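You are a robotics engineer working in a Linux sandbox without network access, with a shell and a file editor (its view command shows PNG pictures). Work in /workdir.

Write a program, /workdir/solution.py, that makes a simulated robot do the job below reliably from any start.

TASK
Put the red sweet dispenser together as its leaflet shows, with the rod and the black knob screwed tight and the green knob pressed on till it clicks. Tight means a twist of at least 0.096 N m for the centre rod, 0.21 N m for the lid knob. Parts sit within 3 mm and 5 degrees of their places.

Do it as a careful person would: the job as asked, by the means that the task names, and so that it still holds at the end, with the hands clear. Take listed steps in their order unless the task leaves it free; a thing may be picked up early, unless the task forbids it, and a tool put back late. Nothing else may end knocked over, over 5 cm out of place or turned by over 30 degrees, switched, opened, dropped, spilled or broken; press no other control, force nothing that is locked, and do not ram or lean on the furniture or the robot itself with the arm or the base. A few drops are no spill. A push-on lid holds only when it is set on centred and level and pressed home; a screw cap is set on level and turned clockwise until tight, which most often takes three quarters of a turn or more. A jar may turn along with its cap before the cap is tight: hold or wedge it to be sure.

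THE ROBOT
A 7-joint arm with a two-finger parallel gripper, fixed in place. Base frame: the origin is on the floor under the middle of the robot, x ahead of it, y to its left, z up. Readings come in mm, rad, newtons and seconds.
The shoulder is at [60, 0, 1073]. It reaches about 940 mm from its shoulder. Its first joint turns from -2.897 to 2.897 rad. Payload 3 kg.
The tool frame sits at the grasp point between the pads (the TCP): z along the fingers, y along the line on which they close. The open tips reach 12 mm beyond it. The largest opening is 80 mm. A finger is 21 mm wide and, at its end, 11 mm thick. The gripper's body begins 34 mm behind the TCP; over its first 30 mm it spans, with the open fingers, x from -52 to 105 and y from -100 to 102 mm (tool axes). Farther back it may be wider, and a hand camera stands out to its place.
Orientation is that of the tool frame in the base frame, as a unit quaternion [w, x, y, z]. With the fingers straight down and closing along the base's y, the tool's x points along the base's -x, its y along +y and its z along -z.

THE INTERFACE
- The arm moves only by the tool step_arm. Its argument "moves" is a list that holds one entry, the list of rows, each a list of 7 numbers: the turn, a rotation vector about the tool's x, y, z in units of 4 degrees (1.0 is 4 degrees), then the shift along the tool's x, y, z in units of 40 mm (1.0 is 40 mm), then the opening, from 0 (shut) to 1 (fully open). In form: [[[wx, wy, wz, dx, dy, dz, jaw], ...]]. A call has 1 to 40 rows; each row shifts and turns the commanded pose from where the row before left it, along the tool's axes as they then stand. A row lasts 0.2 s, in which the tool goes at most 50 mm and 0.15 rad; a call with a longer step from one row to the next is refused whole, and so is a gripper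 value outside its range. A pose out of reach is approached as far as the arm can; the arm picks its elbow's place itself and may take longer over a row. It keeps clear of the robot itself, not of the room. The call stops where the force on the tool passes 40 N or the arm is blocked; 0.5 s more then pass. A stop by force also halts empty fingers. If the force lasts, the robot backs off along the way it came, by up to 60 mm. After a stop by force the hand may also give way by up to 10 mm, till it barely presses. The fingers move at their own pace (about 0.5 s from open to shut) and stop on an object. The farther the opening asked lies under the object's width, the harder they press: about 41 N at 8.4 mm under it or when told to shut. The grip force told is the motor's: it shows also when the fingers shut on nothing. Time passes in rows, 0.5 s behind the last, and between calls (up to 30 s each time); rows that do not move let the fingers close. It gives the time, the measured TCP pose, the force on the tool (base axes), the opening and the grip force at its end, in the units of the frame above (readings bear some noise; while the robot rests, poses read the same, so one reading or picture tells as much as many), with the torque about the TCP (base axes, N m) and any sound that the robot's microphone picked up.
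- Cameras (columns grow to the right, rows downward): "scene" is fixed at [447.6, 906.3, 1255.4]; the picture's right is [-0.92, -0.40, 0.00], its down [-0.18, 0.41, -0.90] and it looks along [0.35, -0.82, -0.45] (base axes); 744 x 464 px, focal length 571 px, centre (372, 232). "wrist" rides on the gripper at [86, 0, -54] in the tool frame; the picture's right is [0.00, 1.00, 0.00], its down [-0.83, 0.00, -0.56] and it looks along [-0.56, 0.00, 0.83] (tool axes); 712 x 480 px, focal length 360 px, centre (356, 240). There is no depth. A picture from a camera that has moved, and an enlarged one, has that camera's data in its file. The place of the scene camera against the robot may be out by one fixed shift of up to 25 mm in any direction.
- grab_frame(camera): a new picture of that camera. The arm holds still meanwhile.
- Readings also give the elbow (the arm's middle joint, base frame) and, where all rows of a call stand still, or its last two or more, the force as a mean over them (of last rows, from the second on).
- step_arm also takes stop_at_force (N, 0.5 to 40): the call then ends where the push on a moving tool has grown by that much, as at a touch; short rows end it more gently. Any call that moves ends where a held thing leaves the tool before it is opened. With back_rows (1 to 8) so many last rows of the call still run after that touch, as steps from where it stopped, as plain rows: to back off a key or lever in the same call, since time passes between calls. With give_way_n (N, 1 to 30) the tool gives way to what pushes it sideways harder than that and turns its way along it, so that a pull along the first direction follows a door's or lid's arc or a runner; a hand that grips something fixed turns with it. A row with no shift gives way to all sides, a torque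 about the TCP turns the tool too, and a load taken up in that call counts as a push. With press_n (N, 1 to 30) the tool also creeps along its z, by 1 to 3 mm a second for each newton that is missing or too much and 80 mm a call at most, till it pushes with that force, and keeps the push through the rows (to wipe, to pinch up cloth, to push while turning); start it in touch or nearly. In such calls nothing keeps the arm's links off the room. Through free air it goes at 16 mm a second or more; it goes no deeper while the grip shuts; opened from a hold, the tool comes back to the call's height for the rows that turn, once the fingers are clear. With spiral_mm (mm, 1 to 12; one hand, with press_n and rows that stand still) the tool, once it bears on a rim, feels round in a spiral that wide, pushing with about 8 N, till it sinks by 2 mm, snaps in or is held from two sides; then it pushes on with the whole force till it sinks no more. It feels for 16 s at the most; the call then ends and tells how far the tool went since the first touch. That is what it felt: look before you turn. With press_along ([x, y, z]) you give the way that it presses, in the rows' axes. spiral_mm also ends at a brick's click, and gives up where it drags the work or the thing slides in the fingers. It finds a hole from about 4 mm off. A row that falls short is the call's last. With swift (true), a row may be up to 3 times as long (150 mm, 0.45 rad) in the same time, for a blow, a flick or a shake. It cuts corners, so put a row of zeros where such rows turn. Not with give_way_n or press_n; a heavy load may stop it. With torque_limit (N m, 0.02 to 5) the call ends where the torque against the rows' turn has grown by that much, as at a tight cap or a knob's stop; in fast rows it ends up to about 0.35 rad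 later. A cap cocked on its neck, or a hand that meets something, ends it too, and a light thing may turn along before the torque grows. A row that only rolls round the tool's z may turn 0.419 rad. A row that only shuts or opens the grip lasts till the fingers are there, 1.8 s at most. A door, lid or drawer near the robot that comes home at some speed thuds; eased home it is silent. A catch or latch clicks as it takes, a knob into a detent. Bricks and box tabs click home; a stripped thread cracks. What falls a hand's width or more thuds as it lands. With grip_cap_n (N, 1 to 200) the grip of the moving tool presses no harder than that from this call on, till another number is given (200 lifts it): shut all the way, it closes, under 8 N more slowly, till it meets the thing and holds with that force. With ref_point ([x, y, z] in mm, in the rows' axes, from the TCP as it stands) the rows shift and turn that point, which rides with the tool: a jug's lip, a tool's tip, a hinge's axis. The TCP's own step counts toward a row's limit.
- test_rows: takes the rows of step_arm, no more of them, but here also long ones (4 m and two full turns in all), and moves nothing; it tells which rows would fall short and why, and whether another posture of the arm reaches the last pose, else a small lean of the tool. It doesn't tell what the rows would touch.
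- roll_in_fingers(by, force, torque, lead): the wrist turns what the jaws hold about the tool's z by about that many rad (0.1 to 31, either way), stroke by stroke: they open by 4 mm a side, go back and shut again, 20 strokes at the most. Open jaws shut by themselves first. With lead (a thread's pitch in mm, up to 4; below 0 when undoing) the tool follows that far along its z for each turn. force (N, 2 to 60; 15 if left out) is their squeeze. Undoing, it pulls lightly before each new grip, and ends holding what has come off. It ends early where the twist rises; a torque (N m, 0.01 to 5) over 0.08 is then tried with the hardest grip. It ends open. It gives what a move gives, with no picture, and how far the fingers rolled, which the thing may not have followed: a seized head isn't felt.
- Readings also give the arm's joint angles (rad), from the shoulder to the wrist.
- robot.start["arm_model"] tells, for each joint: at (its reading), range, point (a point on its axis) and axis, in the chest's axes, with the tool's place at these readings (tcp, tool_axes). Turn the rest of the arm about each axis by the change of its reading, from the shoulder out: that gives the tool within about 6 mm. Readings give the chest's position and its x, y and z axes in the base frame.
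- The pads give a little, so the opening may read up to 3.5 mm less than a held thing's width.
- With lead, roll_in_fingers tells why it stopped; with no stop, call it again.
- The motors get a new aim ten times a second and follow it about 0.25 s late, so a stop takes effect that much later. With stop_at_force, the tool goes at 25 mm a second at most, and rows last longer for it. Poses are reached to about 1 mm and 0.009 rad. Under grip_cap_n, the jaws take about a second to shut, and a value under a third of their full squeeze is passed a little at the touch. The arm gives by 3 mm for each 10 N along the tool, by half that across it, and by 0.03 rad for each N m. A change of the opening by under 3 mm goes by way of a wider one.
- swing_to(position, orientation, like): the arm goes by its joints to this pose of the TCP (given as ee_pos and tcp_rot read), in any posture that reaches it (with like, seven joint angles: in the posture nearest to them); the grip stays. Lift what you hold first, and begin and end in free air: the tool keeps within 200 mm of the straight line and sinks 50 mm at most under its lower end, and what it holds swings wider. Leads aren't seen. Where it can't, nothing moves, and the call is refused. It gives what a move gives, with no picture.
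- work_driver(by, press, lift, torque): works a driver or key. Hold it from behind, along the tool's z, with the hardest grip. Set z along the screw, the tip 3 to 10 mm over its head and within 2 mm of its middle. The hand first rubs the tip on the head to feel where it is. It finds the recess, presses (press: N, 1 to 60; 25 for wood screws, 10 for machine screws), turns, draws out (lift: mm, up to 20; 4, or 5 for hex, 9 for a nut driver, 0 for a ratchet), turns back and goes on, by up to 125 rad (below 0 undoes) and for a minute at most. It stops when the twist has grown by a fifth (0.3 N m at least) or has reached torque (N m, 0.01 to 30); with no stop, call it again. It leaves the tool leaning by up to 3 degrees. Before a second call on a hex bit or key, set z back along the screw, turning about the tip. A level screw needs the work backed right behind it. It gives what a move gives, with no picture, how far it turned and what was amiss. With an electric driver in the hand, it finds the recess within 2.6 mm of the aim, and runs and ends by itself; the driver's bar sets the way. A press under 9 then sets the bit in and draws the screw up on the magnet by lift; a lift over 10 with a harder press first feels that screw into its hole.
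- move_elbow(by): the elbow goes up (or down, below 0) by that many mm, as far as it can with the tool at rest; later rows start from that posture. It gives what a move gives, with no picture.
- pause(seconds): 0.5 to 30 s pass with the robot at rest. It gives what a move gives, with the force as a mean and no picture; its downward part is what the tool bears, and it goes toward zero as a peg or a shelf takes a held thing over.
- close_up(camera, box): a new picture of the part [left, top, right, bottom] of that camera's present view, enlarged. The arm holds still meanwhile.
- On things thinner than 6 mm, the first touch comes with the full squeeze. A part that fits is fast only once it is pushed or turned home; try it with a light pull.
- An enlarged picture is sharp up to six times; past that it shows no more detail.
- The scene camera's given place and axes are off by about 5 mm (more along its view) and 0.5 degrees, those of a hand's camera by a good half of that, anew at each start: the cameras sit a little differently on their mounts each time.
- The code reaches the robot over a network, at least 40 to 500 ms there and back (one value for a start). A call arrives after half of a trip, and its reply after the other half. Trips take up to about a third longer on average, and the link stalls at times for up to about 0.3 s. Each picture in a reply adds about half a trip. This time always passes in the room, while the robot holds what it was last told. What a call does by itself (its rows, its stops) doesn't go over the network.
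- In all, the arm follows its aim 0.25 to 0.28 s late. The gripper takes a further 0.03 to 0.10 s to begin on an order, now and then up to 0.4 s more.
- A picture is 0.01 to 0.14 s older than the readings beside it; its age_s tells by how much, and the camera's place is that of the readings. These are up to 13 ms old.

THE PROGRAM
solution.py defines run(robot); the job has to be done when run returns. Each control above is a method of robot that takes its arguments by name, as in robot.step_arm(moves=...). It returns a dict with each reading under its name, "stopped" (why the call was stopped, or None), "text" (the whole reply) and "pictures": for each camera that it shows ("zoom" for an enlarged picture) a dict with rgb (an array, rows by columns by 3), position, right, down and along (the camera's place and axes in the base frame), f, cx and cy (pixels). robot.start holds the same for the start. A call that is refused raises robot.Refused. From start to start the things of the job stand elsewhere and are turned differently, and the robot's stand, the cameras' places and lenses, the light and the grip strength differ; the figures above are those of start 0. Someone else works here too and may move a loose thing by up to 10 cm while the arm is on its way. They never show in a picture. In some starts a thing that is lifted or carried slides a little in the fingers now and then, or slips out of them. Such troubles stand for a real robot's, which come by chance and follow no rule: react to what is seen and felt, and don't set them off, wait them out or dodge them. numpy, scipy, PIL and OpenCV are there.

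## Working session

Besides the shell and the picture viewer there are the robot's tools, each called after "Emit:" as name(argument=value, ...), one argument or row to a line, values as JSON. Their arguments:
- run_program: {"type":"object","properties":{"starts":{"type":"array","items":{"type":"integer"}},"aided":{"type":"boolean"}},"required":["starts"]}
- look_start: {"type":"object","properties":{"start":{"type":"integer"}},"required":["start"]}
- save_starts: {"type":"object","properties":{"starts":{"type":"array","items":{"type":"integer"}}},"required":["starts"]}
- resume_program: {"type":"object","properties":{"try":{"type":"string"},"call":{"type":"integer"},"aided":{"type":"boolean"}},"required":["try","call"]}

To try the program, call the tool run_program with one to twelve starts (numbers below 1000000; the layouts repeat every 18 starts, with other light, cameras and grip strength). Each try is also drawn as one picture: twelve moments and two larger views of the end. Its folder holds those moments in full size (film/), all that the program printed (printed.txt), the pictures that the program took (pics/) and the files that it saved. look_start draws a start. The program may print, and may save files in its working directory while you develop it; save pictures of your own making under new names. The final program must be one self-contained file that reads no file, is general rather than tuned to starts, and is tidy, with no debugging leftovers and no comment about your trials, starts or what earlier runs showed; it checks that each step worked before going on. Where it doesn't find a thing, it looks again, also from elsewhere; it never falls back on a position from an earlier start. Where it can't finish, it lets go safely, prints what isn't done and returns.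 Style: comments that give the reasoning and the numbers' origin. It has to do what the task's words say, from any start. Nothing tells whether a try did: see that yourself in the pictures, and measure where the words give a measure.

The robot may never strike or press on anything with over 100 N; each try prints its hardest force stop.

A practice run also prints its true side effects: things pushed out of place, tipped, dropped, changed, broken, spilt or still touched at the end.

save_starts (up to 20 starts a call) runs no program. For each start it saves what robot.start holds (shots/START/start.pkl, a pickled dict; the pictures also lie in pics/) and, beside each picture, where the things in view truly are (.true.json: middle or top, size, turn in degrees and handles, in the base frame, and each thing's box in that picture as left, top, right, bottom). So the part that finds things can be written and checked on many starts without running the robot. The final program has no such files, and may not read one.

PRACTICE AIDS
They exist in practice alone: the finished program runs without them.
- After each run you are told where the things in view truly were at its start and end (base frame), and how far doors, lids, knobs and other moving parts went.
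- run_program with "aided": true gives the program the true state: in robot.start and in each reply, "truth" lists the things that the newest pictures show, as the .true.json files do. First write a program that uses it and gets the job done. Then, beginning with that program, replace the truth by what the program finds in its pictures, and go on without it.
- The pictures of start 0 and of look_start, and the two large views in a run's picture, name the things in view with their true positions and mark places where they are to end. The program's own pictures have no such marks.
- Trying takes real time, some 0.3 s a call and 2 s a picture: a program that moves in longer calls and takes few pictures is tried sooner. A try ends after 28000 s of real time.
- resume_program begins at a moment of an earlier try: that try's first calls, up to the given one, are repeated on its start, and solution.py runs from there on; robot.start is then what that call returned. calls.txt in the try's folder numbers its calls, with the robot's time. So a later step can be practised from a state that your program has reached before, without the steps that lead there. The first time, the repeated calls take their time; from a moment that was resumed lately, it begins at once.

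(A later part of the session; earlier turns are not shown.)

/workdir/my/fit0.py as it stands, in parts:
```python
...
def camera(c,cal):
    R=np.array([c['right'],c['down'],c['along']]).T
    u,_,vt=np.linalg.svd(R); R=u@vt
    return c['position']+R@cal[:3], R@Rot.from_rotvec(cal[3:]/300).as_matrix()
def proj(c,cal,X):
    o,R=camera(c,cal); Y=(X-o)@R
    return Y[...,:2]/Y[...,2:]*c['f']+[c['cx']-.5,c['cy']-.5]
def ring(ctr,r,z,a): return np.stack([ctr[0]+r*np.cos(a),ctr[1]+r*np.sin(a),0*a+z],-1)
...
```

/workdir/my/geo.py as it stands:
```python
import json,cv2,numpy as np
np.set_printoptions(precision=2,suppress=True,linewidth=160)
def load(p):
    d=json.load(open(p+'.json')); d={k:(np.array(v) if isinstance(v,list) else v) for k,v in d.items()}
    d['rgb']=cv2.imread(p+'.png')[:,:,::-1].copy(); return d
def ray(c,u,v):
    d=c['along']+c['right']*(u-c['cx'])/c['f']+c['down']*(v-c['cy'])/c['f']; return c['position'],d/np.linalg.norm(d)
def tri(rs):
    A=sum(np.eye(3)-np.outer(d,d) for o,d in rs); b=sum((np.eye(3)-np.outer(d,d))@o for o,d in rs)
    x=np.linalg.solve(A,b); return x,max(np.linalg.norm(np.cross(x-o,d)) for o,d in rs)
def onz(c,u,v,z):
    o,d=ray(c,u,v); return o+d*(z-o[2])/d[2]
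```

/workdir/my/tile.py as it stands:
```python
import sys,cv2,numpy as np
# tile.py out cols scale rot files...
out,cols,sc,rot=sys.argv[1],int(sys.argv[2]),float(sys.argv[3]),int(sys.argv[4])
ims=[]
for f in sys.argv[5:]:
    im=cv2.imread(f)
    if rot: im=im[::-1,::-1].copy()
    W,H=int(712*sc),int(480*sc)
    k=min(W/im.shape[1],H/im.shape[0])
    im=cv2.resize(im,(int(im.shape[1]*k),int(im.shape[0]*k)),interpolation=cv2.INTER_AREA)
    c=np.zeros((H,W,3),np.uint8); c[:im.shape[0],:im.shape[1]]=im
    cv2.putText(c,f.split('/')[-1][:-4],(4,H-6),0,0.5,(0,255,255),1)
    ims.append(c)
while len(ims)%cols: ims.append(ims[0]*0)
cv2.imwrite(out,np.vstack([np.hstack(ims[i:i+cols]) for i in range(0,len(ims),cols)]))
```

Emit:
run_program(
  starts=[1],
)

```text
start 1: the program ran to its end; ended at 43 s after 31 calls; force stops 0; side effects: none; picture: runs/007_start1/film.png
truly, at the start (base frame, mm): drive gear middle [592.0, -215.0, 750.0], turned 85.0 degrees; portion wheel middle [565.0, 394.0, 753.0], turned -167.0 degrees; guard plate middle [489.0, 240.0, 747.0], turned 118.0 degrees; dispenser drum middle [834.0, 360.0, 795.0], turned -113.0 degrees; dispenser lid middle [653.0, 223.0, 752.0], turned -124.0 degrees; catch cup middle [474.0, -155.0, 757.0], turned 50.0 degrees; centre rod middle [712.0, -238.0, 816.0], turned -77.0 degrees; lid knob middle [706.0, -330.0, 750.0], turned 166.0 degrees; turning knob middle [646.0, -322.0, 752.0], turned -113.0 degrees; dispenser base middle [594.0, 31.0, 795.0], turned -90.0 degrees; peg board middle [699.0, -182.0, 754.0], turned -77.0 degrees
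truly, at the end (base frame, mm): drive gear middle [592.0, -215.0, 750.0], turned 85.0 degrees; portion wheel middle [565.0, 394.0, 753.0], turned -167.0 degrees; guard plate middle [489.0, 240.0, 747.0], turned 118.0 degrees; dispenser drum middle [834.0, 360.0, 795.0], turned -113.0 degrees; dispenser lid middle [653.0, 223.0, 752.0], turned -124.0 degrees; catch cup middle [474.0, -155.0, 757.0], turned 50.0 degrees; centre rod middle [712.0, -238.0, 816.0], turned -77.0 degrees; lid knob middle [706.0, -330.0, 750.0], turned 166.0 degrees; turning knob middle [646.0, -322.0, 752.0], turned -113.0 degrees; peg board middle [699.0, -182.0, 754.0], turned -77.0 degrees; dispenser base middle [594.0, 31.0, 795.0], turned -90.0 degrees
.5 0.  0.8] [-0.11  0.23  0.  ] F [-0.7, 0.1, 0.3] w 80.4 None []
go [633.5  54.5 880. ] err [0.  0.5 0. ] [ 0.   -0.11  0.  ] F [0.7, -0.2, 0.4] w 80.4 None []
mount [ 85.78  -0.39 -53.82] [-0.000e+00  1.000e+00  7.000e-04 -8.272e-01  5.000e-04 -5.619e-01
 -5.619e-01 -6.000e-04  8.272e-01] [0. 0. 0.]
go [633.5  54.5 880. ] err [ 0.1 -0.1 -0.3] [0.01 0.16 0.38] F [0.6, 0.5, -0.4] w 80.4 None []
mount [ 86.66  -0.62 -53.69] [ 1.000e-04  1.000e+00  1.000e-04 -8.266e-01  1.000e-04 -5.627e-01
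 -5.628e-01 -0.000e+00  8.265e-01] [0.  0.  0.1]
go [633.5  54.5 880. ] err [ 0.2 -0.4  0. ] [ 0.01 -0.32 -0.06] F [0.8, 1.2, -1.0] w 80.4 None []
mount [ 85.55   0.25 -53.64] [ 3.000e-04  1.000e+00 -0.000e+00 -8.275e-01  3.000e-04 -5.614e-01
 -5.615e-01  2.000e-04  8.275e-01] [-0.3  0.2 -0.1]
go [633.5  54.5 960. ] err [-0.6  0.1 -0.7] [-0.25  0.07  0.11] F [-0.5, -0.3, -0.1] w 80.4 None []
mount [ 85.57   0.45 -53.66] [ 7.000e-04  1.000e+00 -0.000e+00 -8.275e-01  6.000e-04 -5.615e-01
 -5.614e-01  4.000e-04  8.275e-01] [ 0.2 -0.1  0.2]
go [633.5  54.5 960. ] err [ 0.3 -0.1  0.3] [ 0.4  -0.15 -0.32] F [0.8, -0.7, -0.1] w 80.4 None []
mount [ 85.41  -0.82 -53.9 ] [ 1.600e-03  1.000e+00  0.000e+00 -8.270e-01  1.300e-03 -5.622e-01
 -5.621e-01  9.000e-04  8.270e-01] [-0.1  0.1 -0.3]
go [633.5  54.5 960. ] err [-0.2  0.1  0.2] [-0.15  0.17  0.06] F [0.0, -0.1, -0.8] w 80.4 None []
mount [ 86.72  -0.62 -53.75] [ 2.000e-04  1.000e+00 -1.500e-03 -8.272e-01 -8.000e-04 -5.620e-01
 -5.620e-01  1.400e-03  8.272e-01] [0.  0.  0.4]
go [633.5  54.5 900. ] err [ 0.4  0.4 -0.4] [-0.02  0.04  0.11] F [0.4, -0.2, 0.2] w 80.4 None []
mount [ 86.28  -0.61 -53.5 ] [ 4.000e-04  1.000e+00 -4.000e-04 -8.268e-01  1.000e-04 -5.626e-01
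 -5.626e-01  5.000e-04  8.268e-01] [0.  0.1 0.2]
go [ 480   55 1080] err [-0.7  0.1 -1. ] [-0.11 -0.52  0.01] F [-0.3, 0.1, 0.6] w 80.4 None []
mount [ 85.58  -0.53 -53.7 ] [ 3.000e-04  1.000e+00 -2.000e-04 -8.264e-01  1.000e-04 -5.630e-01
 -5.630e-01  4.000e-04  8.264e-01] [ 0.2  0.  -0.2]
go [ 500  300 1080] err [ 1.4 -1.2  1. ] [ 0.23 -0.05 -0.03] F [-0.7, -0.6, 0.1] w 80.4 None []
mount [ 85.75  -0.54 -53.7 ] [-3.000e-04  1.000e+00 -1.000e-04 -8.270e-01 -2.000e-04 -5.622e-01
 -5.622e-01 -1.000e-04  8.270e-01] [-0.1  0.   0. ]
go [ 480 -190 1080] err [-0.7  0.8  1. ] [ 0.23  0.06 -0.03] F [-1.0, -0.4, -0.8] w 80.4 None []
mount [ 85.74  -0.46 -53.9 ] [ 1.000e-04  1.000e+00  5.000e-04 -8.271e-01  2.000e-04 -5.619e-01
 -5.619e-01 -4.000e-04  8.271e-01] [0.2 0.1 0. ]
```

```bash
cd /workdir; R=$(ls -d runs/* | tail -1); grep mount $R/printed.txt; python3 my/tile.py my/t1.png 4 0.66 0 $(ls $R/pics/*.png | tail -n +3)
```

```text
mount [ 85.78  -0.39 -53.82] [-0.000e+00  1.000e+00  7.000e-04 -8.272e-01  5.000e-04 -5.619e-01
mount [ 86.66  -0.62 -53.69] [ 1.000e-04  1.000e+00  1.000e-04 -8.266e-01  1.000e-04 -5.627e-01
mount [ 85.55   0.25 -53.64] [ 3.000e-04  1.000e+00 -0.000e+00 -8.275e-01  3.000e-04 -5.614e-01
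mount [ 85.57   0.45 -53.66] [ 7.000e-04  1.000e+00 -0.000e+00 -8.275e-01  6.000e-04 -5.615e-01
mount [ 85.41  -0.82 -53.9 ] [ 1.600e-03  1.000e+00  0.000e+00 -8.270e-01  1.300e-03 -5.622e-01
mount [ 86.72  -0.62 -53.75] [ 2.000e-04  1.000e+00 -1.500e-03 -8.272e-01 -8.000e-04 -5.620e-01
mount [ 86.28  -0.61 -53.5 ] [ 4.000e-04  1.000e+00 -4.000e-04 -8.268e-01  1.000e-04 -5.626e-01
mount [ 85.58  -0.53 -53.7 ] [ 3.000e-04  1.000e+00 -2.000e-04 -8.264e-01  1.000e-04 -5.630e-01
mount [ 85.75  -0.54 -53.7 ] [-3.000e-04  1.000e+00 -1.000e-04 -8.270e-01 -2.000e-04 -5.622e-01
mount [ 85.74  -0.46 -53.9 ] [ 1.000e-04  1.000e+00  5.000e-04 -8.271e-01  2.000e-04 -5.619e-01
```

View /workdir/my/t1.png

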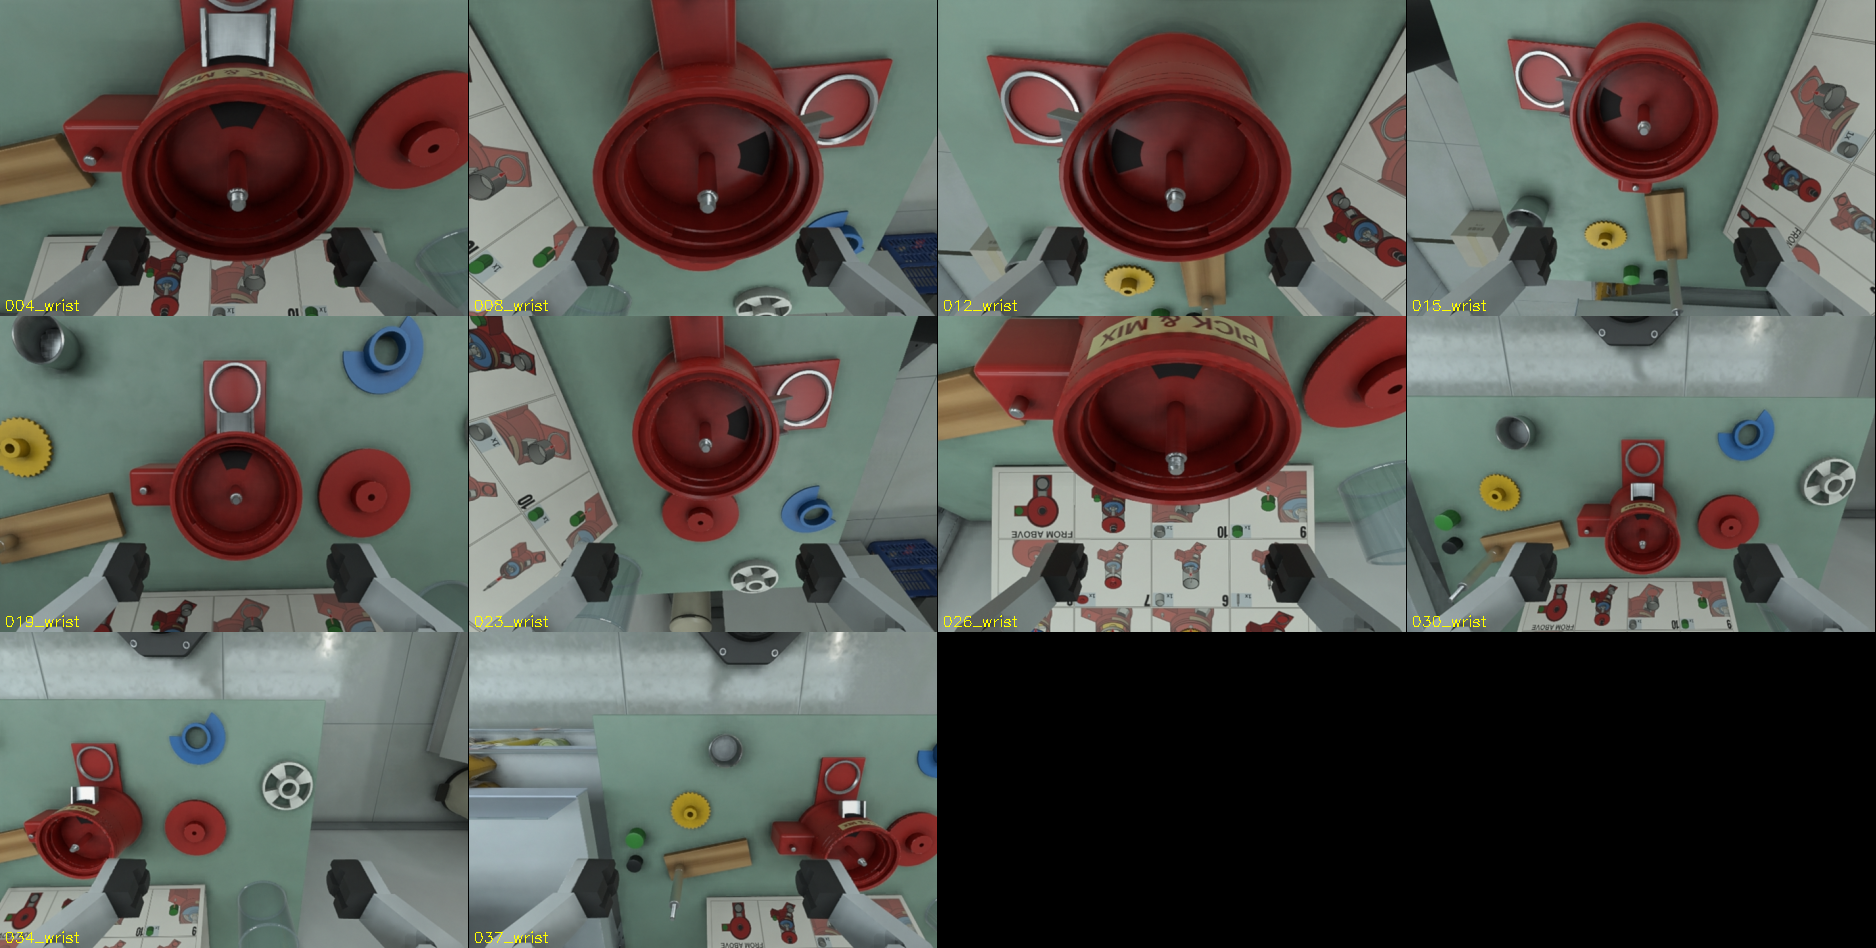

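```bash
cd /workdir; python3 - <<'E'
import sys,pickle,json; sys.path.insert(0,'my')
from fit0 import *
np.set_printoptions(precision=2,suppress=True,linewidth=200)
spec={'drive gear':(24,5),'dispenser lid':(40,10),'lid knob':(5,20),'turning knob':(6,24),'portion wheel':(15.3,26)}
out={}
for s in range(18):
    d=pickle.load(open(f'shots/{s}/start.pkl','rb')); c=d['pictures']['wrist']
    t=json.load(open(f'shots/{s}/pics/000_wrist.true.json'))['things']
    im=c['rgb'].astype(float)
    hsv=cv2.cvtColor(c['rgb'],cv2.COLOR_RGB2HSV)
    L=np.log(im+4); a=L[...,0]-L[...,1]; b=L[...,2]-L[...,1]
    m=(a<-.08)&(a>-.45)&(b<0.06)&(b>-.3)&(b-a>0.03)&(im[...,1]>60)
    tab=np.median(im[m],0); T=np.log(tab+4)
    g=im[m]; noise=np.median(abs(cv2.Laplacian(im[...,1],cv2.CV_64F))[m])/.6745/20**.5
    row=f'{s} table {tab} n{noise:.1f} '
    for x in t:
        if x['name'] in spec or x['name']=='guard plate':
            if x['name']=='guard plate':
                l,tp,r,bt=x['box']; p=im[tp:bt,l:r].reshape(-1,3); p=p[p[:,2]>p[:,0]*1.7]
                if not len(p): continue
                v=np.median(p,0)
            else:
                r,z=spec[x['name']]; uv=proj(c,np.zeros(6),ring(x['centre'],r,740+z,np.linspace(0,6.2,30))).round().astype(int)
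                uv=uv[(uv[:,0]>0)&(uv[:,0]<712)&(uv[:,1]>0)&(uv[:,1]<330)]
                if len(uv)<15: continue
                v=np.median(im[uv[:,1],uv[:,0]],0)
            l=np.log(v+4); out.setdefault(x['name'],[]).append([l[0]-l[1],l[2]-l[1],l[0]-l[1]-T[0]+T[1],l[2]-l[1]-T[2]+T[1],l[1]-T[1]])
    out.setdefault('table',[]).append([T[0]-T[1],T[2]-T[1],0,0,T[1]])
    print(row,end=' | ')
print()
for k,v in out.items(): v=np.array(v); print(k,len(v),v.min(0),v.max(0))
c=load('runs/007_start1/pics/019_wrist'); print('wood',np.log(c['rgb'][320,60]+4.)-np.log(c['rgb'][320,60,1]+4.))
E
```

```text
0 table [117. 134. 131.] n0.7  | 1 table [103. 127. 117.] n0.7  | 2 table [123. 146. 146.] n0.7  | 3 table [114. 138. 134.] n0.7  | Traceback (most recent call last):
  File "<stdin>", line 19, in <module>
KeyError: 'box'
```

```bash
cd /workdir; python3 - <<'E'
import sys,pickle,json; sys.path.insert(0,'my')
from fit0 import *
np.set_printoptions(precision=2,suppress=True,linewidth=200)
spec={'drive gear':(24,5),'dispenser lid':(40,10),'lid knob':(5,20),'turning knob':(6,24),'portion wheel':(15.3,26)}
out={}
for s in range(18):
    d=pickle.load(open(f'shots/{s}/start.pkl','rb')); c=d['pictures']['wrist']
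    t=json.load(open(f'shots/{s}/pics/000_wrist.true.json'))['things']
    im=c['rgb'].astype(float)
    L=np.log(im+4); a=L[...,0]-L[...,1]; b=L[...,2]-L[...,1]
    X=np.stack([*np.meshgrid(np.arange(-200,1000,10.),np.arange(-900,900,10.)),np.full((180,120),740.)],-1).reshape(-1,3)
    cs=np.array([x['centre'] for x in json.load(open(f'shots/{s}/pics/000_scene.true.json'))['things']])
    X=X[np.linalg.norm(X[:,None,:2]-cs[None,:,:2],axis=2).min(1)<100]
    uv=proj(c,np.zeros(6),X).round().astype(int); uv=uv[(uv[:,0]>0)&(uv[:,0]<712)&(uv[:,1]>0)&(uv[:,1]<330)]
    tab=np.median(im[uv[:,1],uv[:,0]],0); T=np.log(tab+4)
    noise=np.median(abs(cv2.Laplacian(im[...,1],cv2.CV_64F)))/.6745/20**.5
    row=f'{s} {tab.astype(int)} n{noise:.1f}'
    for x in t:
        if (x['name'] in spec or x['name']=='guard plate') and 'box' in x:
            if x['name']=='guard plate':
                l,tp,r,bt=x['box']; p=im[tp:bt,l:r].reshape(-1,3); p=p[p[:,2]>p[:,0]*1.7]
                if not len(p): continue
                v=np.median(p,0)
            else:
                r,z=spec[x['name']]; uv=proj(c,np.zeros(6),ring(x['centre'],r,740+z,np.linspace(0,6.2,30))).round().astype(int)
                uv=uv[(uv[:,0]>0)&(uv[:,0]<712)&(uv[:,1]>0)&(uv[:,1]<330)]
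                if len(uv)<15: continue
                v=np.median(im[uv[:,1],uv[:,0]],0)
            l=np.log(v+4); out.setdefault(x['name'],[]).append([l[0]-l[1],l[2]-l[1],l[0]-l[1]-T[0]+T[1],l[2]-l[1]-T[2]+T[1],l[1]-T[1]])
    out.setdefault('table',[]).append([T[0]-T[1],T[2]-T[1],0,0,T[1]])
    print(row,end=' | ')
print()
for k,v in out.items(): v=np.array(v); print(k,len(v),v.min(0),v.max(0))
c=load('runs/007_start1/pics/019_wrist'); print('wood',np.log(c['rgb'][320,60]+4.)-np.log(c['rgb'][320,60,1]+4.))
E
```

```text
0 [120 151 141] n0.7 | 1 [ 99 114  99] n1.0 | 2 [121 142 142] n1.0 | 3 [111 130 125] n1.0 | 4 [113 137 124] n1.0 | 5 [114 131 118] n1.0 | 6 [ 89 105  92] n1.0 | 7 [142 157 139] n1.0 | 8 [113 131 123] n1.0 | 9 [117 145 135] n1.0 | 10 [100 119 113] n1.0 | 11 [139 160 143] n1.0 | 12 [142 158 149] n1.0 | 13 [137 163 150] n1.0 | 14 [111 138 125] n1.0 | 15 [123 143 150] n1.3 | 16 [121 134 126] n1.0 | 17 [112 124 118] n1.0 | 
portion wheel 6 [-0.06 -0.05  0.09  0.01  0.3 ] [-0.03  0.08  0.17  0.06  0.48]
guard plate 10 [-0.7   0.39 -0.55  0.45 -0.37] [-0.6   0.53 -0.43  0.54 -0.16]
table 18 [-0.22 -0.14  0.    0.    4.69] [-0.1   0.04  0.    0.    5.12]
drive gear 13 [ 0.14 -1.37  0.25 -1.27  0.06] [ 0.23 -0.87  0.39 -0.9   0.18]
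dispenser lid 10 [ 0.99 -0.1   1.09 -0.03 -0.97] [ 1.09  0.07  1.19  0.06 -0.9 ]
lid knob 9 [-0.12  0.    0.01  0.08 -1.05] [-0.02  0.11  0.12  0.16 -0.46]
turning knob 7 [-0.81 -0.75 -0.68 -0.61 -0.07] [-0.54 -0.41 -0.41 -0.35  0.19]
wood [ 0.2   0.   -0.41]
```

```bash
mkdir -p /workdir/src; cd /workdir; cat > src/a_geometry.py <<'E'
"""Puts the sweet dispenser together in the order of its leaflet.

Each thing has a small model of its edges and its bulk. The edges are fitted to
the hand camera's pictures: on the table, in the fingers and in the finished
place. The bulk is what the hand is planned around. Lengths are in mm, angles
in rad unless named otherwise, and poses are 4 x 4 matrices in the base frame.
"""
import itertools

import cv2
import numpy as np
from scipy.spatial.transform import Rotation

DEG = np.pi / 180
UP = np.array([0.0, 0.0, 1.0])


class GiveUp(Exception):
    """The job can't be carried on."""


# ---------------------------------------------------------------- poses

def frame(position=(0, 0, 0), rotation=np.eye(3)):
    pose = np.eye(4)
    pose[:3, :3], pose[:3, 3] = rotation, position
    return pose


def shift(x=0.0, y=0.0, z=0.0):
    return frame((x, y, z))


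def turn(x=0.0, y=0.0, z=0.0):
    return frame(rotation=cv2.Rodrigues(np.array([x, y, z], float))[0])


def inverse(pose):
    return frame(-pose[:3, :3].T @ pose[:3, 3], pose[:3, :3].T)


def carry(pose, points):
    return np.asarray(points, float) @ pose[:3, :3].T + pose[:3, 3]


def nudge(six):
    return shift(*six[:3]) @ turn(*six[3:])


def rotvec(pose):
    return Rotation.from_matrix(pose[:3, :3]).as_rotvec()


def length(vectors):
    return np.linalg.norm(vectors, axis=-1)


def unit(vectors):
    return vectors / (length(vectors)[..., None] + 1e-12)


def wrap(angle):
    return (angle + np.pi) % (2 * np.pi) - np.pi


def heading(pose):
    return np.arctan2(pose[1, 0], pose[0, 0])


def tilt(pose):
    return np.arccos(np.clip(pose[2, 2], -1, 1))


def apart(a, b):
    return length(a[:3, 3] - b[:3, 3])


def swing(a, b):
    """The shortest turn that takes direction a to direction b."""
    axis = np.cross(a, b)
    return turn(*unit(axis) * np.arctan2(length(axis), np.dot(a, b)))


DOWN = turn(y=np.pi)    # fingers down, camera on the robot's side


def hand(yaw, lean=0.0):
    """A downward tool; with lean its fingers point away from the camera's side."""
    return turn(z=yaw) @ DOWN @ turn(y=-lean)


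# ---------------------------------------------------------------- shapes

def arc(radius, z, x=0.0, y=0.0, span=(0, 360)):
    """Points and tangents of a level circle, or of a part of it."""
    count = max(16, int(radius * (span[1] - span[0]) * DEG / 1.5))
    a = np.linspace(*span, count, endpoint=False) * DEG
    return (np.c_[x + radius * np.cos(a), y + radius * np.sin(a), np.full(count, z)],
            np.c_[-np.sin(a), np.cos(a), np.zeros(count)])


def line(a, b, step=1.5):
    a, b = np.array(a, float), np.array(b, float)
    count = max(2, int(length(b - a) / step))
    along = (np.arange(count) + 0.5) / count
    return a + along[:, None] * (b - a), np.tile(unit(b - a), (count, 1))


def spoke(degrees, r0, r1, z):
    c, s = np.cos(degrees * DEG), np.sin(degrees * DEG)
    return line((r0 * c, r0 * s, z), (r1 * c, r1 * s, z))


def outline(*corners):
    return [line(a, b) for a, b in zip(corners, corners[1:] + corners[:1])]


class Shape:
    """A thing in its own frame, whose origin is the middle of its foot.

    edges: its sharp edges. tubes: round solids (inner radius, outer radius,
    bottom, top). boxes: solids (low corner, high corner). walls: round sides
    whose outline shows (radius, bottom, radius, top). core: points inside it,
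    which show its colour from any side.
    """

    def __init__(self, edges=(), tubes=(), boxes=(), walls=(), colour=None, core=(),
                 opaque=True):
        self.points = np.vstack([np.zeros((0, 3))] + [e[0] for e in edges])
        self.tangents = np.vstack([np.zeros((0, 3))] + [e[1] for e in edges])
        self.tubes, self.boxes, self.walls = tubes, np.array(boxes, float), walls
        self.colour, self.opaque = colour, opaque
        self.core = np.vstack([np.zeros((0, 3))] + [e[0][::4] for e in core])

    def edges(self, eye):
        """The edges and side outlines that can be seen from eye."""
        points, tangents = [self.points], [self.tangents]
        for r0, z0, r1, z1 in self.walls:
            away = length(eye[:2])
            if away > 1.2 * max(r0, r1):
                for side in (-1, 1):
                    a = np.arctan2(eye[1], eye[0]) + side * np.arccos(r1 / away)
                    c, s = np.cos(a), np.sin(a)
                    p, t = line((r0 * c, r0 * s, z0), (r1 * c, r1 * s, z1))
                    points.append(p)
                    tangents.append(t)
        points, tangents = np.vstack(points), np.vstack(tangents)
        seen = ~self.hides(points, eye)
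        return points[seen], tangents[seen]

    def hides(self, points, eye, skin=0.4):
        """Which points have this solid between them and eye."""
        hidden = np.zeros(len(points), bool)
        if not self.opaque:
            return hidden
        ray = eye - points
        ray[abs(ray) < 1e-9] = 1e-9

        def slab(axis, low, high):
            t = (np.array([[low + skin], [high - skin]]) - points[:, axis]) / ray[:, axis]
            return t.min(0), t.max(0)

        def barrel(radius):
            a, b = (ray[:, :2] ** 2).sum(1), (ray[:, :2] * points[:, :2]).sum(1)
            root = np.sqrt(np.maximum(b * b - a * ((points[:, :2] ** 2).sum(1) - radius ** 2), 0))
            return (-b - root) / a, (-b + root) / a

        def common(*spans):
            return (np.max([s[0] for s in spans], 0).clip(0),
                    np.min([s[1] for s in spans], 0).clip(max=1))

        for inner, outer, bottom, top in self.tubes:
            enter, leave = common(slab(2, bottom, top), barrel(outer - skin))
            bore = barrel(inner + skin)
            hidden |= (enter < leave) & ~((inner > 0) & (bore[0] <= enter) & (leave <= bore[1]))
        for low, high in self.boxes:
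            enter, leave = common(*(slab(k, low[k], high[k]) for k in range(3)))
            hidden |= enter < leave
        return hidden

    def distance(self, points):
        """How far each point is from the solid (below 0 inside it)."""
        def beyond(*excess):
            return (np.sqrt(sum(np.maximum(e, 0) ** 2 for e in excess))
                    + np.minimum(np.maximum.reduce(excess), 0))

        x, y, z = np.moveaxis(points, -1, 0)
        radius = np.hypot(x, y)
        found = [beyond(np.maximum(inner - radius, radius - outer) if inner else radius - outer,
                        np.maximum(bottom - z, z - top))
                 for inner, outer, bottom, top in self.tubes]
        found += [beyond(*(np.maximum(a - v, v - b) for a, v, b in zip(low, (x, y, z), high)))
                  for low, high in self.boxes]
        return np.minimum.reduce(found)


# All sizes below were measured in enlarged pictures taken from several sides.
# The dispenser's frame has x away from the chute and the side box towards -y.
STUD_TOP = 111.0
PIN = (0.0, -93.5, 72.5)
TRAY_RING = (-109.0, 0.0)
BASE = Shape(
    edges=[arc(59, 103.5), arc(54.6, 103.5), arc(3.05, STUD_TOP), arc(2.4, PIN[2], *PIN[:2]),
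           arc(26.6, 12, *TRAY_RING), arc(30, 12, *TRAY_RING),
           arc(23, 68, span=(155, 205)), arc(42, 68, span=(155, 205)),
           spoke(155, 23, 42, 68), spoke(205, 23, 42, 68)],
    tubes=[(0, 65, 0, 14), (0, 59, 0, 68), (46.5, 59, 68, 96), (54.6, 59, 96, 103.5),
           (0, 5.5, 68, 103), (0, 3.4, 103, STUD_TOP)],
    boxes=[((-19, -114, 0), (19, -55, 60)), ((-144, -35, 0), (-55, 35, 6)),
           ((-83, -19, 44), (-55, 19, 60)), ((-2.4, -96, 60), (2.4, -91, 72.5))],
    colour="red",
    core=[arc(50, 100), arc(52, 20), arc(35, 50), arc(15, 3, *TRAY_RING), arc(10, 30, 0, -98),
          arc(12, 50, 0, -75), arc(10, 10, 0, -98)])

# The table's edges, and the shelving and wall that stand against its right
# and back edges, in the dispenser's frame: the dispenser is fixed to the table.
TABLE_LOW, TABLE_HIGH = np.array([-210.0, -425.0]), np.array([390.0, 425.0])
TABLE = Shape(boxes=[((*TABLE_LOW, -40), (*TABLE_HIGH, 0))])
SHELVING = Shape(boxes=[((-90, -900, 28), (400, -436, 67)), ((-92, -900, 28), (-82, -436, 143)),
                        ((-32, -900, 348), (400, -436, 465)), ((395, -900, 0), (500, 900, 900))])

# The leaflet is an A3 card that leans back from the middle of its lower edge.
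LEAFLET_LEAN = 27 * DEG
LEAFLET = Shape(edges=outline((0, -210, 0), (0, 210, 0), (0, 210, 297), (0, -210, 297)),
                boxes=[((0, -210, 0), (5, 210, 297))])
BOARD = Shape(edges=outline((-85, -30, 12), (85, -30, 12), (85, 30, 12), (-85, 30, 12)),
              boxes=[((-85, -30, 0), (85, 30, 12))], colour="wood",
              core=[line((-78, y, 9), (78, y, 9)) for y in (-20, 20)])

GEAR = Shape(edges=[arc(12, 20), arc(6, 20), arc(37.6, 5)],
             tubes=[(6, 36, 0, 5), (6, 12, 0, 20)], walls=[(12, 5, 12, 20)],
             colour="yellow", core=[arc(30, 3), arc(18, 3)])
WHEEL = Shape(edges=[arc(18, 26), arc(12.5, 26), arc(45, 14), arc(45, 0)],
              tubes=[(41, 45, 0, 14), (12.5, 18, 0, 26)], walls=[(18, 14, 18, 26)],
              colour="white", core=[arc(43, 13), arc(15.2, 25)])
# The guard's plate spans 240 degrees; in its place the gap faces +x.
GUARD = Shape(edges=[arc(24, 15), arc(18.6, 15), arc(48, 3, span=(60, 300)),
                     spoke(60, 25, 48, 3), spoke(300, 25, 48, 3)],
              tubes=[(18.6, 24, 0, 15)], boxes=[((-40, -25, 0), (-24, 25, 3))],
              walls=[(24, 3, 24, 15)],
              colour="blue", core=[arc(38, 2, span=(66, 294)), arc(21.3, 14)])
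ROD = Shape(edges=[arc(9, 100.5), arc(9, 0), arc(3, 127.5)],
            tubes=[(0, 9, 0, 100.5), (0, 3.9, 100.5, 127.5)],
            walls=[(9, 0, 9, 100.5), (3.9, 100.5, 3.9, 126)])
DRUM = Shape(edges=[arc(54, 110), arc(51, 110), arc(54, 0), arc(51, 0)],
             tubes=[(51, 54, 0, 110)], opaque=False)
LID = Shape(edges=[arc(19.6, 24), arc(4.4, 24), arc(58.7, 10), arc(59, 0)],
            tubes=[(0, 59, 0, 10), (0, 19.6, 0, 24)], walls=[(19.6, 10, 19.6, 24)],
            colour="red", core=[arc(50, 8), arc(30, 8)])
BLACK_KNOB = Shape(edges=[arc(15, 20), arc(15, 0)], tubes=[(0, 15, 0, 20)],
                   walls=[(15, 0, 15, 20)], colour="black", core=[arc(10, 17), arc(10, 6)])
GREEN_KNOB = Shape(edges=[arc(17, 24), arc(17, 0)], tubes=[(0, 17, 0, 24)],
                   walls=[(17, 0, 17, 24)], colour="green", core=[arc(12, 21), arc(12, 8)])
CUP = Shape(edges=[arc(27.3, 34), arc(25.6, 34), arc(25, 0)],
            tubes=[(25, 26.5, 0, 34), (0, 25, 0, 2)], walls=[(25, 0, 27.3, 34)])


E
cat > src/b_vision.py <<'E'
# ---------------------------------------------------------------- seeing

# The hand camera's nominal place on the tool; columns: right, down, along.
MOUNT = frame((86.1, 0, -53.7), [[0, -0.8269, -0.5624], [1, 0, 0], [0, -0.5624, 0.8269]])
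DIRECTIONS = 8      # edge directions that a search tells apart


def finger_boxes(opening):
    """Pad, slanted stem and root of both fingers, as corner points in the tool frame."""
    sections = [(12, 0, 11), (-8, 0, 14), (-27, 14, 27), (-36, 14, 27)]     # z, inner y, outer y
    return [np.array([(x, side * (opening / 2 + y), z) for z, *ys in pair for y in ys
                      for x in (-10.5, 10.5)])
            for side in (-1, 1) for pair in zip(sections, sections[1:])]


class View:
    """One picture. error is the camera's offset on its mount, shared by all its pictures."""

    def __init__(self, picture, error, opening=None):
        axes = np.array([picture[k] for k in ("right", "down", "along")], float).T
        self.given = frame(picture["position"], Rotation.from_matrix(axes).as_matrix())
        self.error, self.f = error, picture["f"]
        self.centre = np.array([picture["cx"], picture["cy"]]) - 0.5
        self.image = cv2.GaussianBlur(picture["rgb"].astype(np.float32), (0, 0), 1.0)
        self.tool = self.given @ inverse(MOUNT)
        self.free = np.zeros(self.image.shape[:2], np.uint8)
        self.free[4:-4, 4:-4] = 1
        self.cache = {}
        if opening is not None:
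            for corners in finger_boxes(opening):
                # 1 mm more all round covers what the finger's model leaves out.
                corners = corners + np.sign(corners - corners.mean(0))
                hull = cv2.convexHull(self.project(carry(self.tool, corners)).astype(np.int32))
                cv2.fillConvexPoly(self.free, hull, 0)

    @property
    def pose(self):
        return self.given @ nudge(self.error)

    @property
    def eye(self):
        return self.pose[:3, 3]

    def project(self, points, pose=None):
        local = carry(inverse(self.pose if pose is None else pose), points)
        return local[..., :2] / np.maximum(local[..., 2:], 1.0) * self.f + self.centre

    def scale(self, point):
        """Pixels for each mm at this point."""
        return self.f / max(carry(inverse(self.pose), point)[2], 30.0)

    def pixels(self, points):
        """Row and column of each point; those outside land on the masked border."""
        uv = np.rint(self.project(points))
        rows, columns = self.free.shape
        return uv[..., 1].clip(0, rows - 1).astype(int), uv[..., 0].clip(0, columns - 1).astype(int)

    def shows(self, points):
        return self.free[self.pixels(points)] > 0

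    def normals(self, points, tangents):
        along = unit(self.project(points + 0.2 * tangents) - self.project(points))
        return np.c_[along[:, 1], -along[:, 0]]

    def edge_maps(self, slack):
        """For each direction, how clear an edge (0 to 1) lies within slack pixels."""
        if "edges" not in self.cache:
            gx, gy = (cv2.Sobel(self.image, cv2.CV_32F, *d, scale=1 / 8) for d in ((1, 0), (0, 1)))
            xx, yy, xy = (gx * gx).sum(2), (gy * gy).sum(2), (gx * gy).sum(2)
            contrast = np.hypot(xx - yy, 2 * xy) / (self.image.mean(2) + 40) ** 2
            # Grain and soft shadows change by under 1.5 % a pixel, the drum's rim by 4 %.
            strength = contrast ** 2 / (contrast ** 2 + 0.02 ** 4)
            angle = np.arctan2(2 * xy, xx - yy)
            self.cache["edges"] = [
                (255 * strength * np.cos(angle - 2 * np.pi * k / DIRECTIONS).clip(0) ** 2)
                .astype(np.uint8) for k in range(DIRECTIONS)]
        disc = cv2.getStructuringElement(cv2.MORPH_ELLIPSE, (2 * slack + 1,) * 2)
        if slack not in self.cache:
            maps = np.array([cv2.dilate(m, disc) for m in self.cache["edges"]], np.float32)
            # Clutter has edges in all directions; a true edge has none across it.
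            across = np.roll(maps, DIRECTIONS // 2, 0)
            self.cache[slack] = (maps - 0.4 * across).clip(0).astype(np.uint8)
        return self.cache[slack]

    def colour(self, name):
        """Where the picture has this colour. Ratios of channels outlast changes of light."""
        if name not in self.cache:
            red, green, blue = np.moveaxis(np.log(self.image + 4), 2, 0)
            a, b = red - green, blue - green
            table = (a < -0.07) & (a > -0.3) & (b - a > 0.02) & (b < 0.1) & (self.free > 0)
            light = green - np.median(green[table] if table.mean() > 0.03 else green)
            grey = (abs(a + 0.05) < 0.17) & (abs(b) < 0.2)
            self.cache.update(
                red=(a > 0.42) & (abs(b) < 0.3), yellow=(a > 0) & (a < 0.5) & (b < -0.62),
                wood=(a > 0.08) & (a < 0.42) & (b < -0.18) & (b > -0.7),
                blue=(a < -0.3) & (b > 0.24), green=(a < -0.32) & (b < -0.22),
                white=grey & (light > 0.1), black=grey & (light < -0.33))
        return self.cache[name]


def visible_edges(shape, pose, view, hiders=(), most=400):
    """Up to `most` edge points (own frame) that the view shows, and their normals in it."""
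    points, tangents = shape.edges(carry(inverse(pose), view.eye))
    for other, other_pose in hiders:
        to_other = inverse(other_pose)
        seen = ~other.hides(carry(to_other @ pose, points), carry(to_other, view.eye))
        points, tangents = points[seen], tangents[seen]
    if len(points) > most:
        chosen = np.linspace(0, len(points) - 1, most).astype(int)
        points, tangents = points[chosen], tangents[chosen]
    return points, view.normals(carry(pose, points), tangents @ pose[:3, :3].T)


def match(shape, pose, views, shifts=np.zeros((1, 3)), slack=0.0, hiders=(), most=400):
    """How well (0 to 1) edges and colour agree with the thing at each shift from pose.

    slack is how far, in mm, an edge may be off.
    """
    found, sought, coloured, sampled = (np.zeros(len(shifts)) for _ in range(4))
    for view in views:
        points, normals = visible_edges(shape, pose, view, hiders, most)
        maps = view.edge_maps(int(np.clip(round(slack * view.scale(pose[:3, 3])), 0, 8)))
        kind = np.rint(np.arctan2(normals[:, 1], normals[:, 0]) / np.pi * DIRECTIONS).astype(int)
        at = view.pixels(carry(pose, points) + shifts[:, None])
        free = view.free[at]
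        found += (maps[(kind % DIRECTIONS, *at)] * free).sum(1) / 255
        sought += free.sum(1)
        if shape.colour:
            core = shape.core[::1 + len(shape.core) // most]
            for other, other_pose in hiders:
                to_other = inverse(other_pose)
                core = core[~other.hides(carry(to_other @ pose, core), carry(to_other, view.eye))]
            at = view.pixels(carry(pose, core) + shifts[:, None])
            coloured += (view.colour(shape.colour)[at] * view.free[at]).sum(1)
            sampled += view.free[at].sum(1)
    # A thing of which little shows must not score high by chance.
    score = found / np.maximum(sought, 0.4 * min(most, len(shape.points)))
    return score * coloured / np.maximum(sampled, 1) if shape.colour else score


def grid(radius, step, first=(1, 0, 0), second=(0, 1, 0)):
    steps = np.arange(-(radius // step), radius // step + 1) * step
    a, b = (g.reshape(-1, 1) for g in np.meshgrid(steps, steps))
    return a * np.array(first) + b * np.array(second)


def best_match(shape, poses, views, shifts, slack, hiders=(), most=120):
    """The best of these poses under these shifts: (score, pose)."""
    best = (0.0, poses[0])
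    for pose in poses:
        scores = match(shape, pose, views, shifts, slack, hiders, most)
        if scores.max() > best[0]:
            # With slack the best shifts form a plateau; its middle is the answer.
            top = shifts[scores.argmax()]
            plateau = (scores > 0.97 * scores.max()) & (length(shifts - top) < 3 * slack + 0.1)
            best = (scores.max(), shift(*shifts[plateau].mean(0)) @ pose)
    return best


def nearest_edges(view, at, normals, window):
    """From each pixel in `at`, the signed distance to the edge along its normal, and a weight."""
    steps = np.arange(-np.ceil(window) - 1, np.ceil(window) + 1.1, 0.5)
    across = (at[:, None] + normals[:, None] * steps[:, None]).astype(np.float32)
    along = np.c_[-normals[:, 1], normals[:, 0]].astype(np.float32)[:, None]
    profile = sum(cv2.remap(view.image, across + k * along, None, cv2.INTER_LINEAR)
                  for k in (-1, 0, 1)) / 3
    slope = length(profile[:, 2:] - profile[:, :-2])
    left, mid, right = slope[:, :-2], slope[:, 1:-1], slope[:, 2:]
    contrast = mid / (profile.mean((1, 2))[:, None] + 40)
    peaks = (mid >= left) & (mid > right)
    merit = peaks * np.sqrt(contrast) * np.exp(-(steps[2:-2] / window) ** 2)
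    i, k = np.arange(len(at)), merit.argmax(1)
    fine = (left[i, k] - right[i, k]) / (left[i, k] - 2 * mid[i, k] + right[i, k] - 1e-9) / 4
    weight = peaks[i, k] * contrast[i, k] ** 4 / (contrast[i, k] ** 4 + 0.02 ** 4)
    return steps[2:-2][k] + fine.clip(-0.25, 0.25), weight


def fit(shape, pose, views, spread, hiders=(), windows=(2.0, 1.5, 1.0, 0.8, 0.6, 0.6),
        camera_spread=None):
    """The pose near `pose` at which the model's edges lie on those of the pictures.

    spread: how far each shift (mm) and turn (degrees) of the thing's own frame
    may be off; 0 keeps it. With camera_spread the camera's offset is fitted too.
    """
    units = np.array([1, 1, 1, DEG, DEG, DEG])
    sigma = np.r_[spread * units, np.zeros(6) if camera_spread is None else camera_spread * units]
    loose = np.flatnonzero(sigma)
    x = np.r_[np.zeros(6), views[0].error]
    for window in windows:
        normal, pull = np.diag(np.ones(len(loose))), -x[loose] / sigma[loose]
        for view in views:
            now = pose @ nudge(x[:6])
            points, normals = visible_edges(shape, now, view, hiders)
            seen = view.shows(carry(now, points))
            points, normals = points[seen], normals[seen]
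            if len(points) < 8:
                continue

            def pixels(y):
                return view.project(carry(pose @ nudge(y[:6]), points), view.given @ nudge(y[6:]))

            at, reach = pixels(x), max(window * view.scale(now[:3, 3]), 1.5)
            miss, weight = nearest_edges(view, at, normals, reach)
            # Neighbouring points share their errors, so each counts as good to 1.5 pixels only.
            weight = weight / (1 + (miss / (0.4 * reach)) ** 2) ** 2 / 1.5 ** 2
            slopes = np.array([((pixels(x + 0.01 * sigma * (np.arange(12) == k)) - at) * normals)
                               .sum(1) * 100 for k in loose])
            normal += (slopes * weight) @ slopes.T
            pull += (slopes * weight) @ miss
        x[loose] += np.linalg.solve(normal, pull) * sigma[loose]
        views[0].error[:] = x[6:]
    return pose @ nudge(x[:6])


E
cat > my/dev.py <<'E'
import glob,sys,os,json
for _f in sorted(glob.glob('/workdir/src/*.py')): exec(compile(open(_f).read(),_f,'exec'))
np.set_printoptions(precision=2,suppress=True,linewidth=170)
def load(p):
    p=p[:-4] if p.endswith('.png') else p
    d=json.load(open(p+'.json')); d={k:(np.array(v) if isinstance(v,list) else v) for k,v in d.items()}
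    d['rgb']=cv2.imread(p+'.png')[:,:,::-1].copy(); return d
def overlay(view,things,k=1,hiders=(),mask=True):
    im=cv2.resize(view.image[:,:,::-1],None,fx=k,fy=k,interpolation=cv2.INTER_CUBIC).clip(0,255)
    im=(255*(im/255)**.65).astype(np.uint8)
    if mask:
        cs,_=cv2.findContours(cv2.resize(view.free,None,fx=k,fy=k,interpolation=cv2.INTER_NEAREST),cv2.RETR_LIST,cv2.CHAIN_APPROX_NONE); cv2.drawContours(im,cs,-1,(255,0,255),1)
    for sh,T in things:
        p,n=visible_edges(sh,T,view,hiders,200)
        for q in view.project(carry(T,p)):
            if abs(q).max()<3000: cv2.circle(im,(int(((q[0]+.5)*k-.5)*16),int(((q[1]+.5)*k-.5)*16)),13,(255,255,0),-1,cv2.LINE_AA,4)
    return im
def montage(ims,cols,out='/workdir/my/t1.png',w=620):
    ims=[cv2.resize(i,(w,int(w*480/712)),interpolation=cv2.INTER_AREA) for i in ims]
    while len(ims)%cols: ims.append(ims[0]*0)
    cv2.imwrite(out,np.vstack([np.hstack(ims[i:i+cols]) for i in range(0,len(ims),cols)]))
def show(T): return np.r_[T[:3,3],rotvec(T)/DEG]
def resid(shape_edges,base_shape,T,views,w=0.8,hiders=()):
    """per-curve radial / vertical correction"""
    for e in shape_edges:
        sh=Shape(edges=[e],tubes=base_shape.tubes,boxes=base_shape.boxes,opaque=base_shape.opaque); A=[];b=[];W=[];N=0
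        for v in views:
            p,t=sh.edges(carry(inverse(T),v.eye))
            if not len(p): continue
            s=v.shows(carry(T,p))
            for o,oT in hiders: s&=~o.hides(carry(inverse(oT)@T,p),carry(inverse(oT),v.eye))
            p,t=p[s],t[s]
            if len(p)<3: continue
            n=v.normals(carry(T,p),t@T[:3,:3].T); at=v.project(carry(T,p)); sc=v.scale(T[:3,3])
            m,wt=nearest_edges(v,at,n,max(1.5,w*sc)); out=np.cross(t,UP)
            A.append(np.array([((v.project(carry(T,p+d))-at)*n).sum(1) for d in (out,UP,np.array([1,0,0]),np.array([0,1,0]))]).T/sc); b.append(m/sc); W.append(wt); N+=len(p)
        if not A: continue
        A,b,W=np.vstack(A),np.concatenate(b),np.concatenate(W); x=np.zeros(4)
        for i in range(10):
            ww=W/(1+((b-A@x)/.2)**2)**2; x=np.linalg.solve((A.T*ww)@A+.3*np.eye(4),(A.T*ww)@b)
        print('  curve',e[0][0],'dr,dz,dx,dy',x,'mad %.2f'%np.median(abs(b-A@x)),'w %.2f'%W.mean(),N)
E
cat > my/t_base.py <<'E'
exec(open('/workdir/my/dev.py').read())
import time
err=np.zeros(6)
V=[View(load(f'runs/007_start1/pics/{i:03d}_wrist'),err,80) for i in (4,8,12,15,19,23,26)]
V2=[View(load(f'runs/005_start1/pics/0{i}_zoom'),err,80) for i in (38,41,45,49,53,57,60,64)]
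T=shift(633.5,54.5,740)
t=time.time()
T=fit(BASE,T,V+V2,np.array([5,5,3,0,0,2]),windows=(4,4,3,3,2,2,1.5,1,1,.8,.6,.6),camera_spread=np.array([3,3,3,.4,.4,.4]))
print(show(T),err[:3],err[3:]/DEG,time.time()-t,[match(BASE,T,[v],slack=.4)[0].round(2) for v in V+V2])
ed=[arc(59, 103.5), arc(54.6, 103.5), arc(3.05, STUD_TOP), arc(2.4, PIN[2], *PIN[:2]),
           arc(26.6, 12, *TRAY_RING), arc(30, 12, *TRAY_RING),
           arc(23, 68, span=(155, 205)), arc(42, 68, span=(155, 205)),
           spoke(155, 23, 42, 68), spoke(205, 23, 42, 68),arc(48.5,96),arc(46.5,96,span=(-55,55))]
resid(ed,BASE,T,V+V2,1.0)
np.save('my/err1.npy',err)
montage([overlay(View(load(f'runs/007_start1/pics/{i:03d}_wrist'),err,80),[(BASE,T)],1.3) for i in (4,8)],2,w=925)
E
python3 my/t_base.py
```

```text
[633.49  54.57 738.99   0.     0.     0.09] [ 0.21 -0.26  0.79] [ 0.04 -0.36 -0.08] 1.4372050762176514 [np.float64(0.67), np.float64(0.66), np.float64(0.67), np.float64(0.75), np.float64(0.8), np.float64(0.77), np.float64(0.65), np.float64(0.77), np.float64(0.67), np.float64(0.74), np.float64(0.78), np.float64(0.7), np.float64(0.72), np.float64(0.72), np.float64(0.62)]
  curve [ 59.    0.  103.5] dr,dz,dx,dy [ 0.05  0.12 -0.04  0.04] mad 0.57 w 0.70 3643
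  curve [ 54.6   0.  103.5] dr,dz,dx,dy [ 0.04 -0.24 -0.06 -0.08] mad 0.63 w 0.79 3415
  curve [  3.05   0.   111.  ] dr,dz,dx,dy [-0.    0.07 -0.06 -0.09] mad 0.68 w 0.81 240
  curve [  2.4 -93.5  72.5] dr,dz,dx,dy [ 0.09  0.05 -0.06  0.24] mad 0.45 w 0.88 151
  curve [-82.4   0.   12. ] dr,dz,dx,dy [-0.17  0.15  0.    0.07] mad 0.58 w 0.93 824
  curve [-79.   0.  12.] dr,dz,dx,dy [ 0.11 -0.04  0.32 -0.33] mad 0.64 w 0.96 941
  curve [-20.85   9.72  68.  ] dr,dz,dx,dy [-0.    0.61  0.12  0.13] mad 0.57 w 0.58 224
  curve [-38.06  17.75  68.  ] dr,dz,dx,dy [ 0.09  0.   -0.15  0.24] mad 0.82 w 0.82 252
  curve [-21.56  10.05  68.  ] dr,dz,dx,dy [ 0.03 -0.74  0.01  0.03] mad 0.65 w 0.87 151
  curve [-21.56 -10.05  68.  ] dr,dz,dx,dy [ 0.07  0.13 -0.03  0.07] mad 0.53 w 0.89 149
  curve [48.5  0.  96. ] dr,dz,dx,dy [ 0.1   0.02  0.02 -0.04] mad 0.49 w 0.94 3000
  curve [ 26.67 -38.09  96.  ] dr,dz,dx,dy [-0.88  0.55  0.54 -0.01] mad 0.43 w 0.87 885
```

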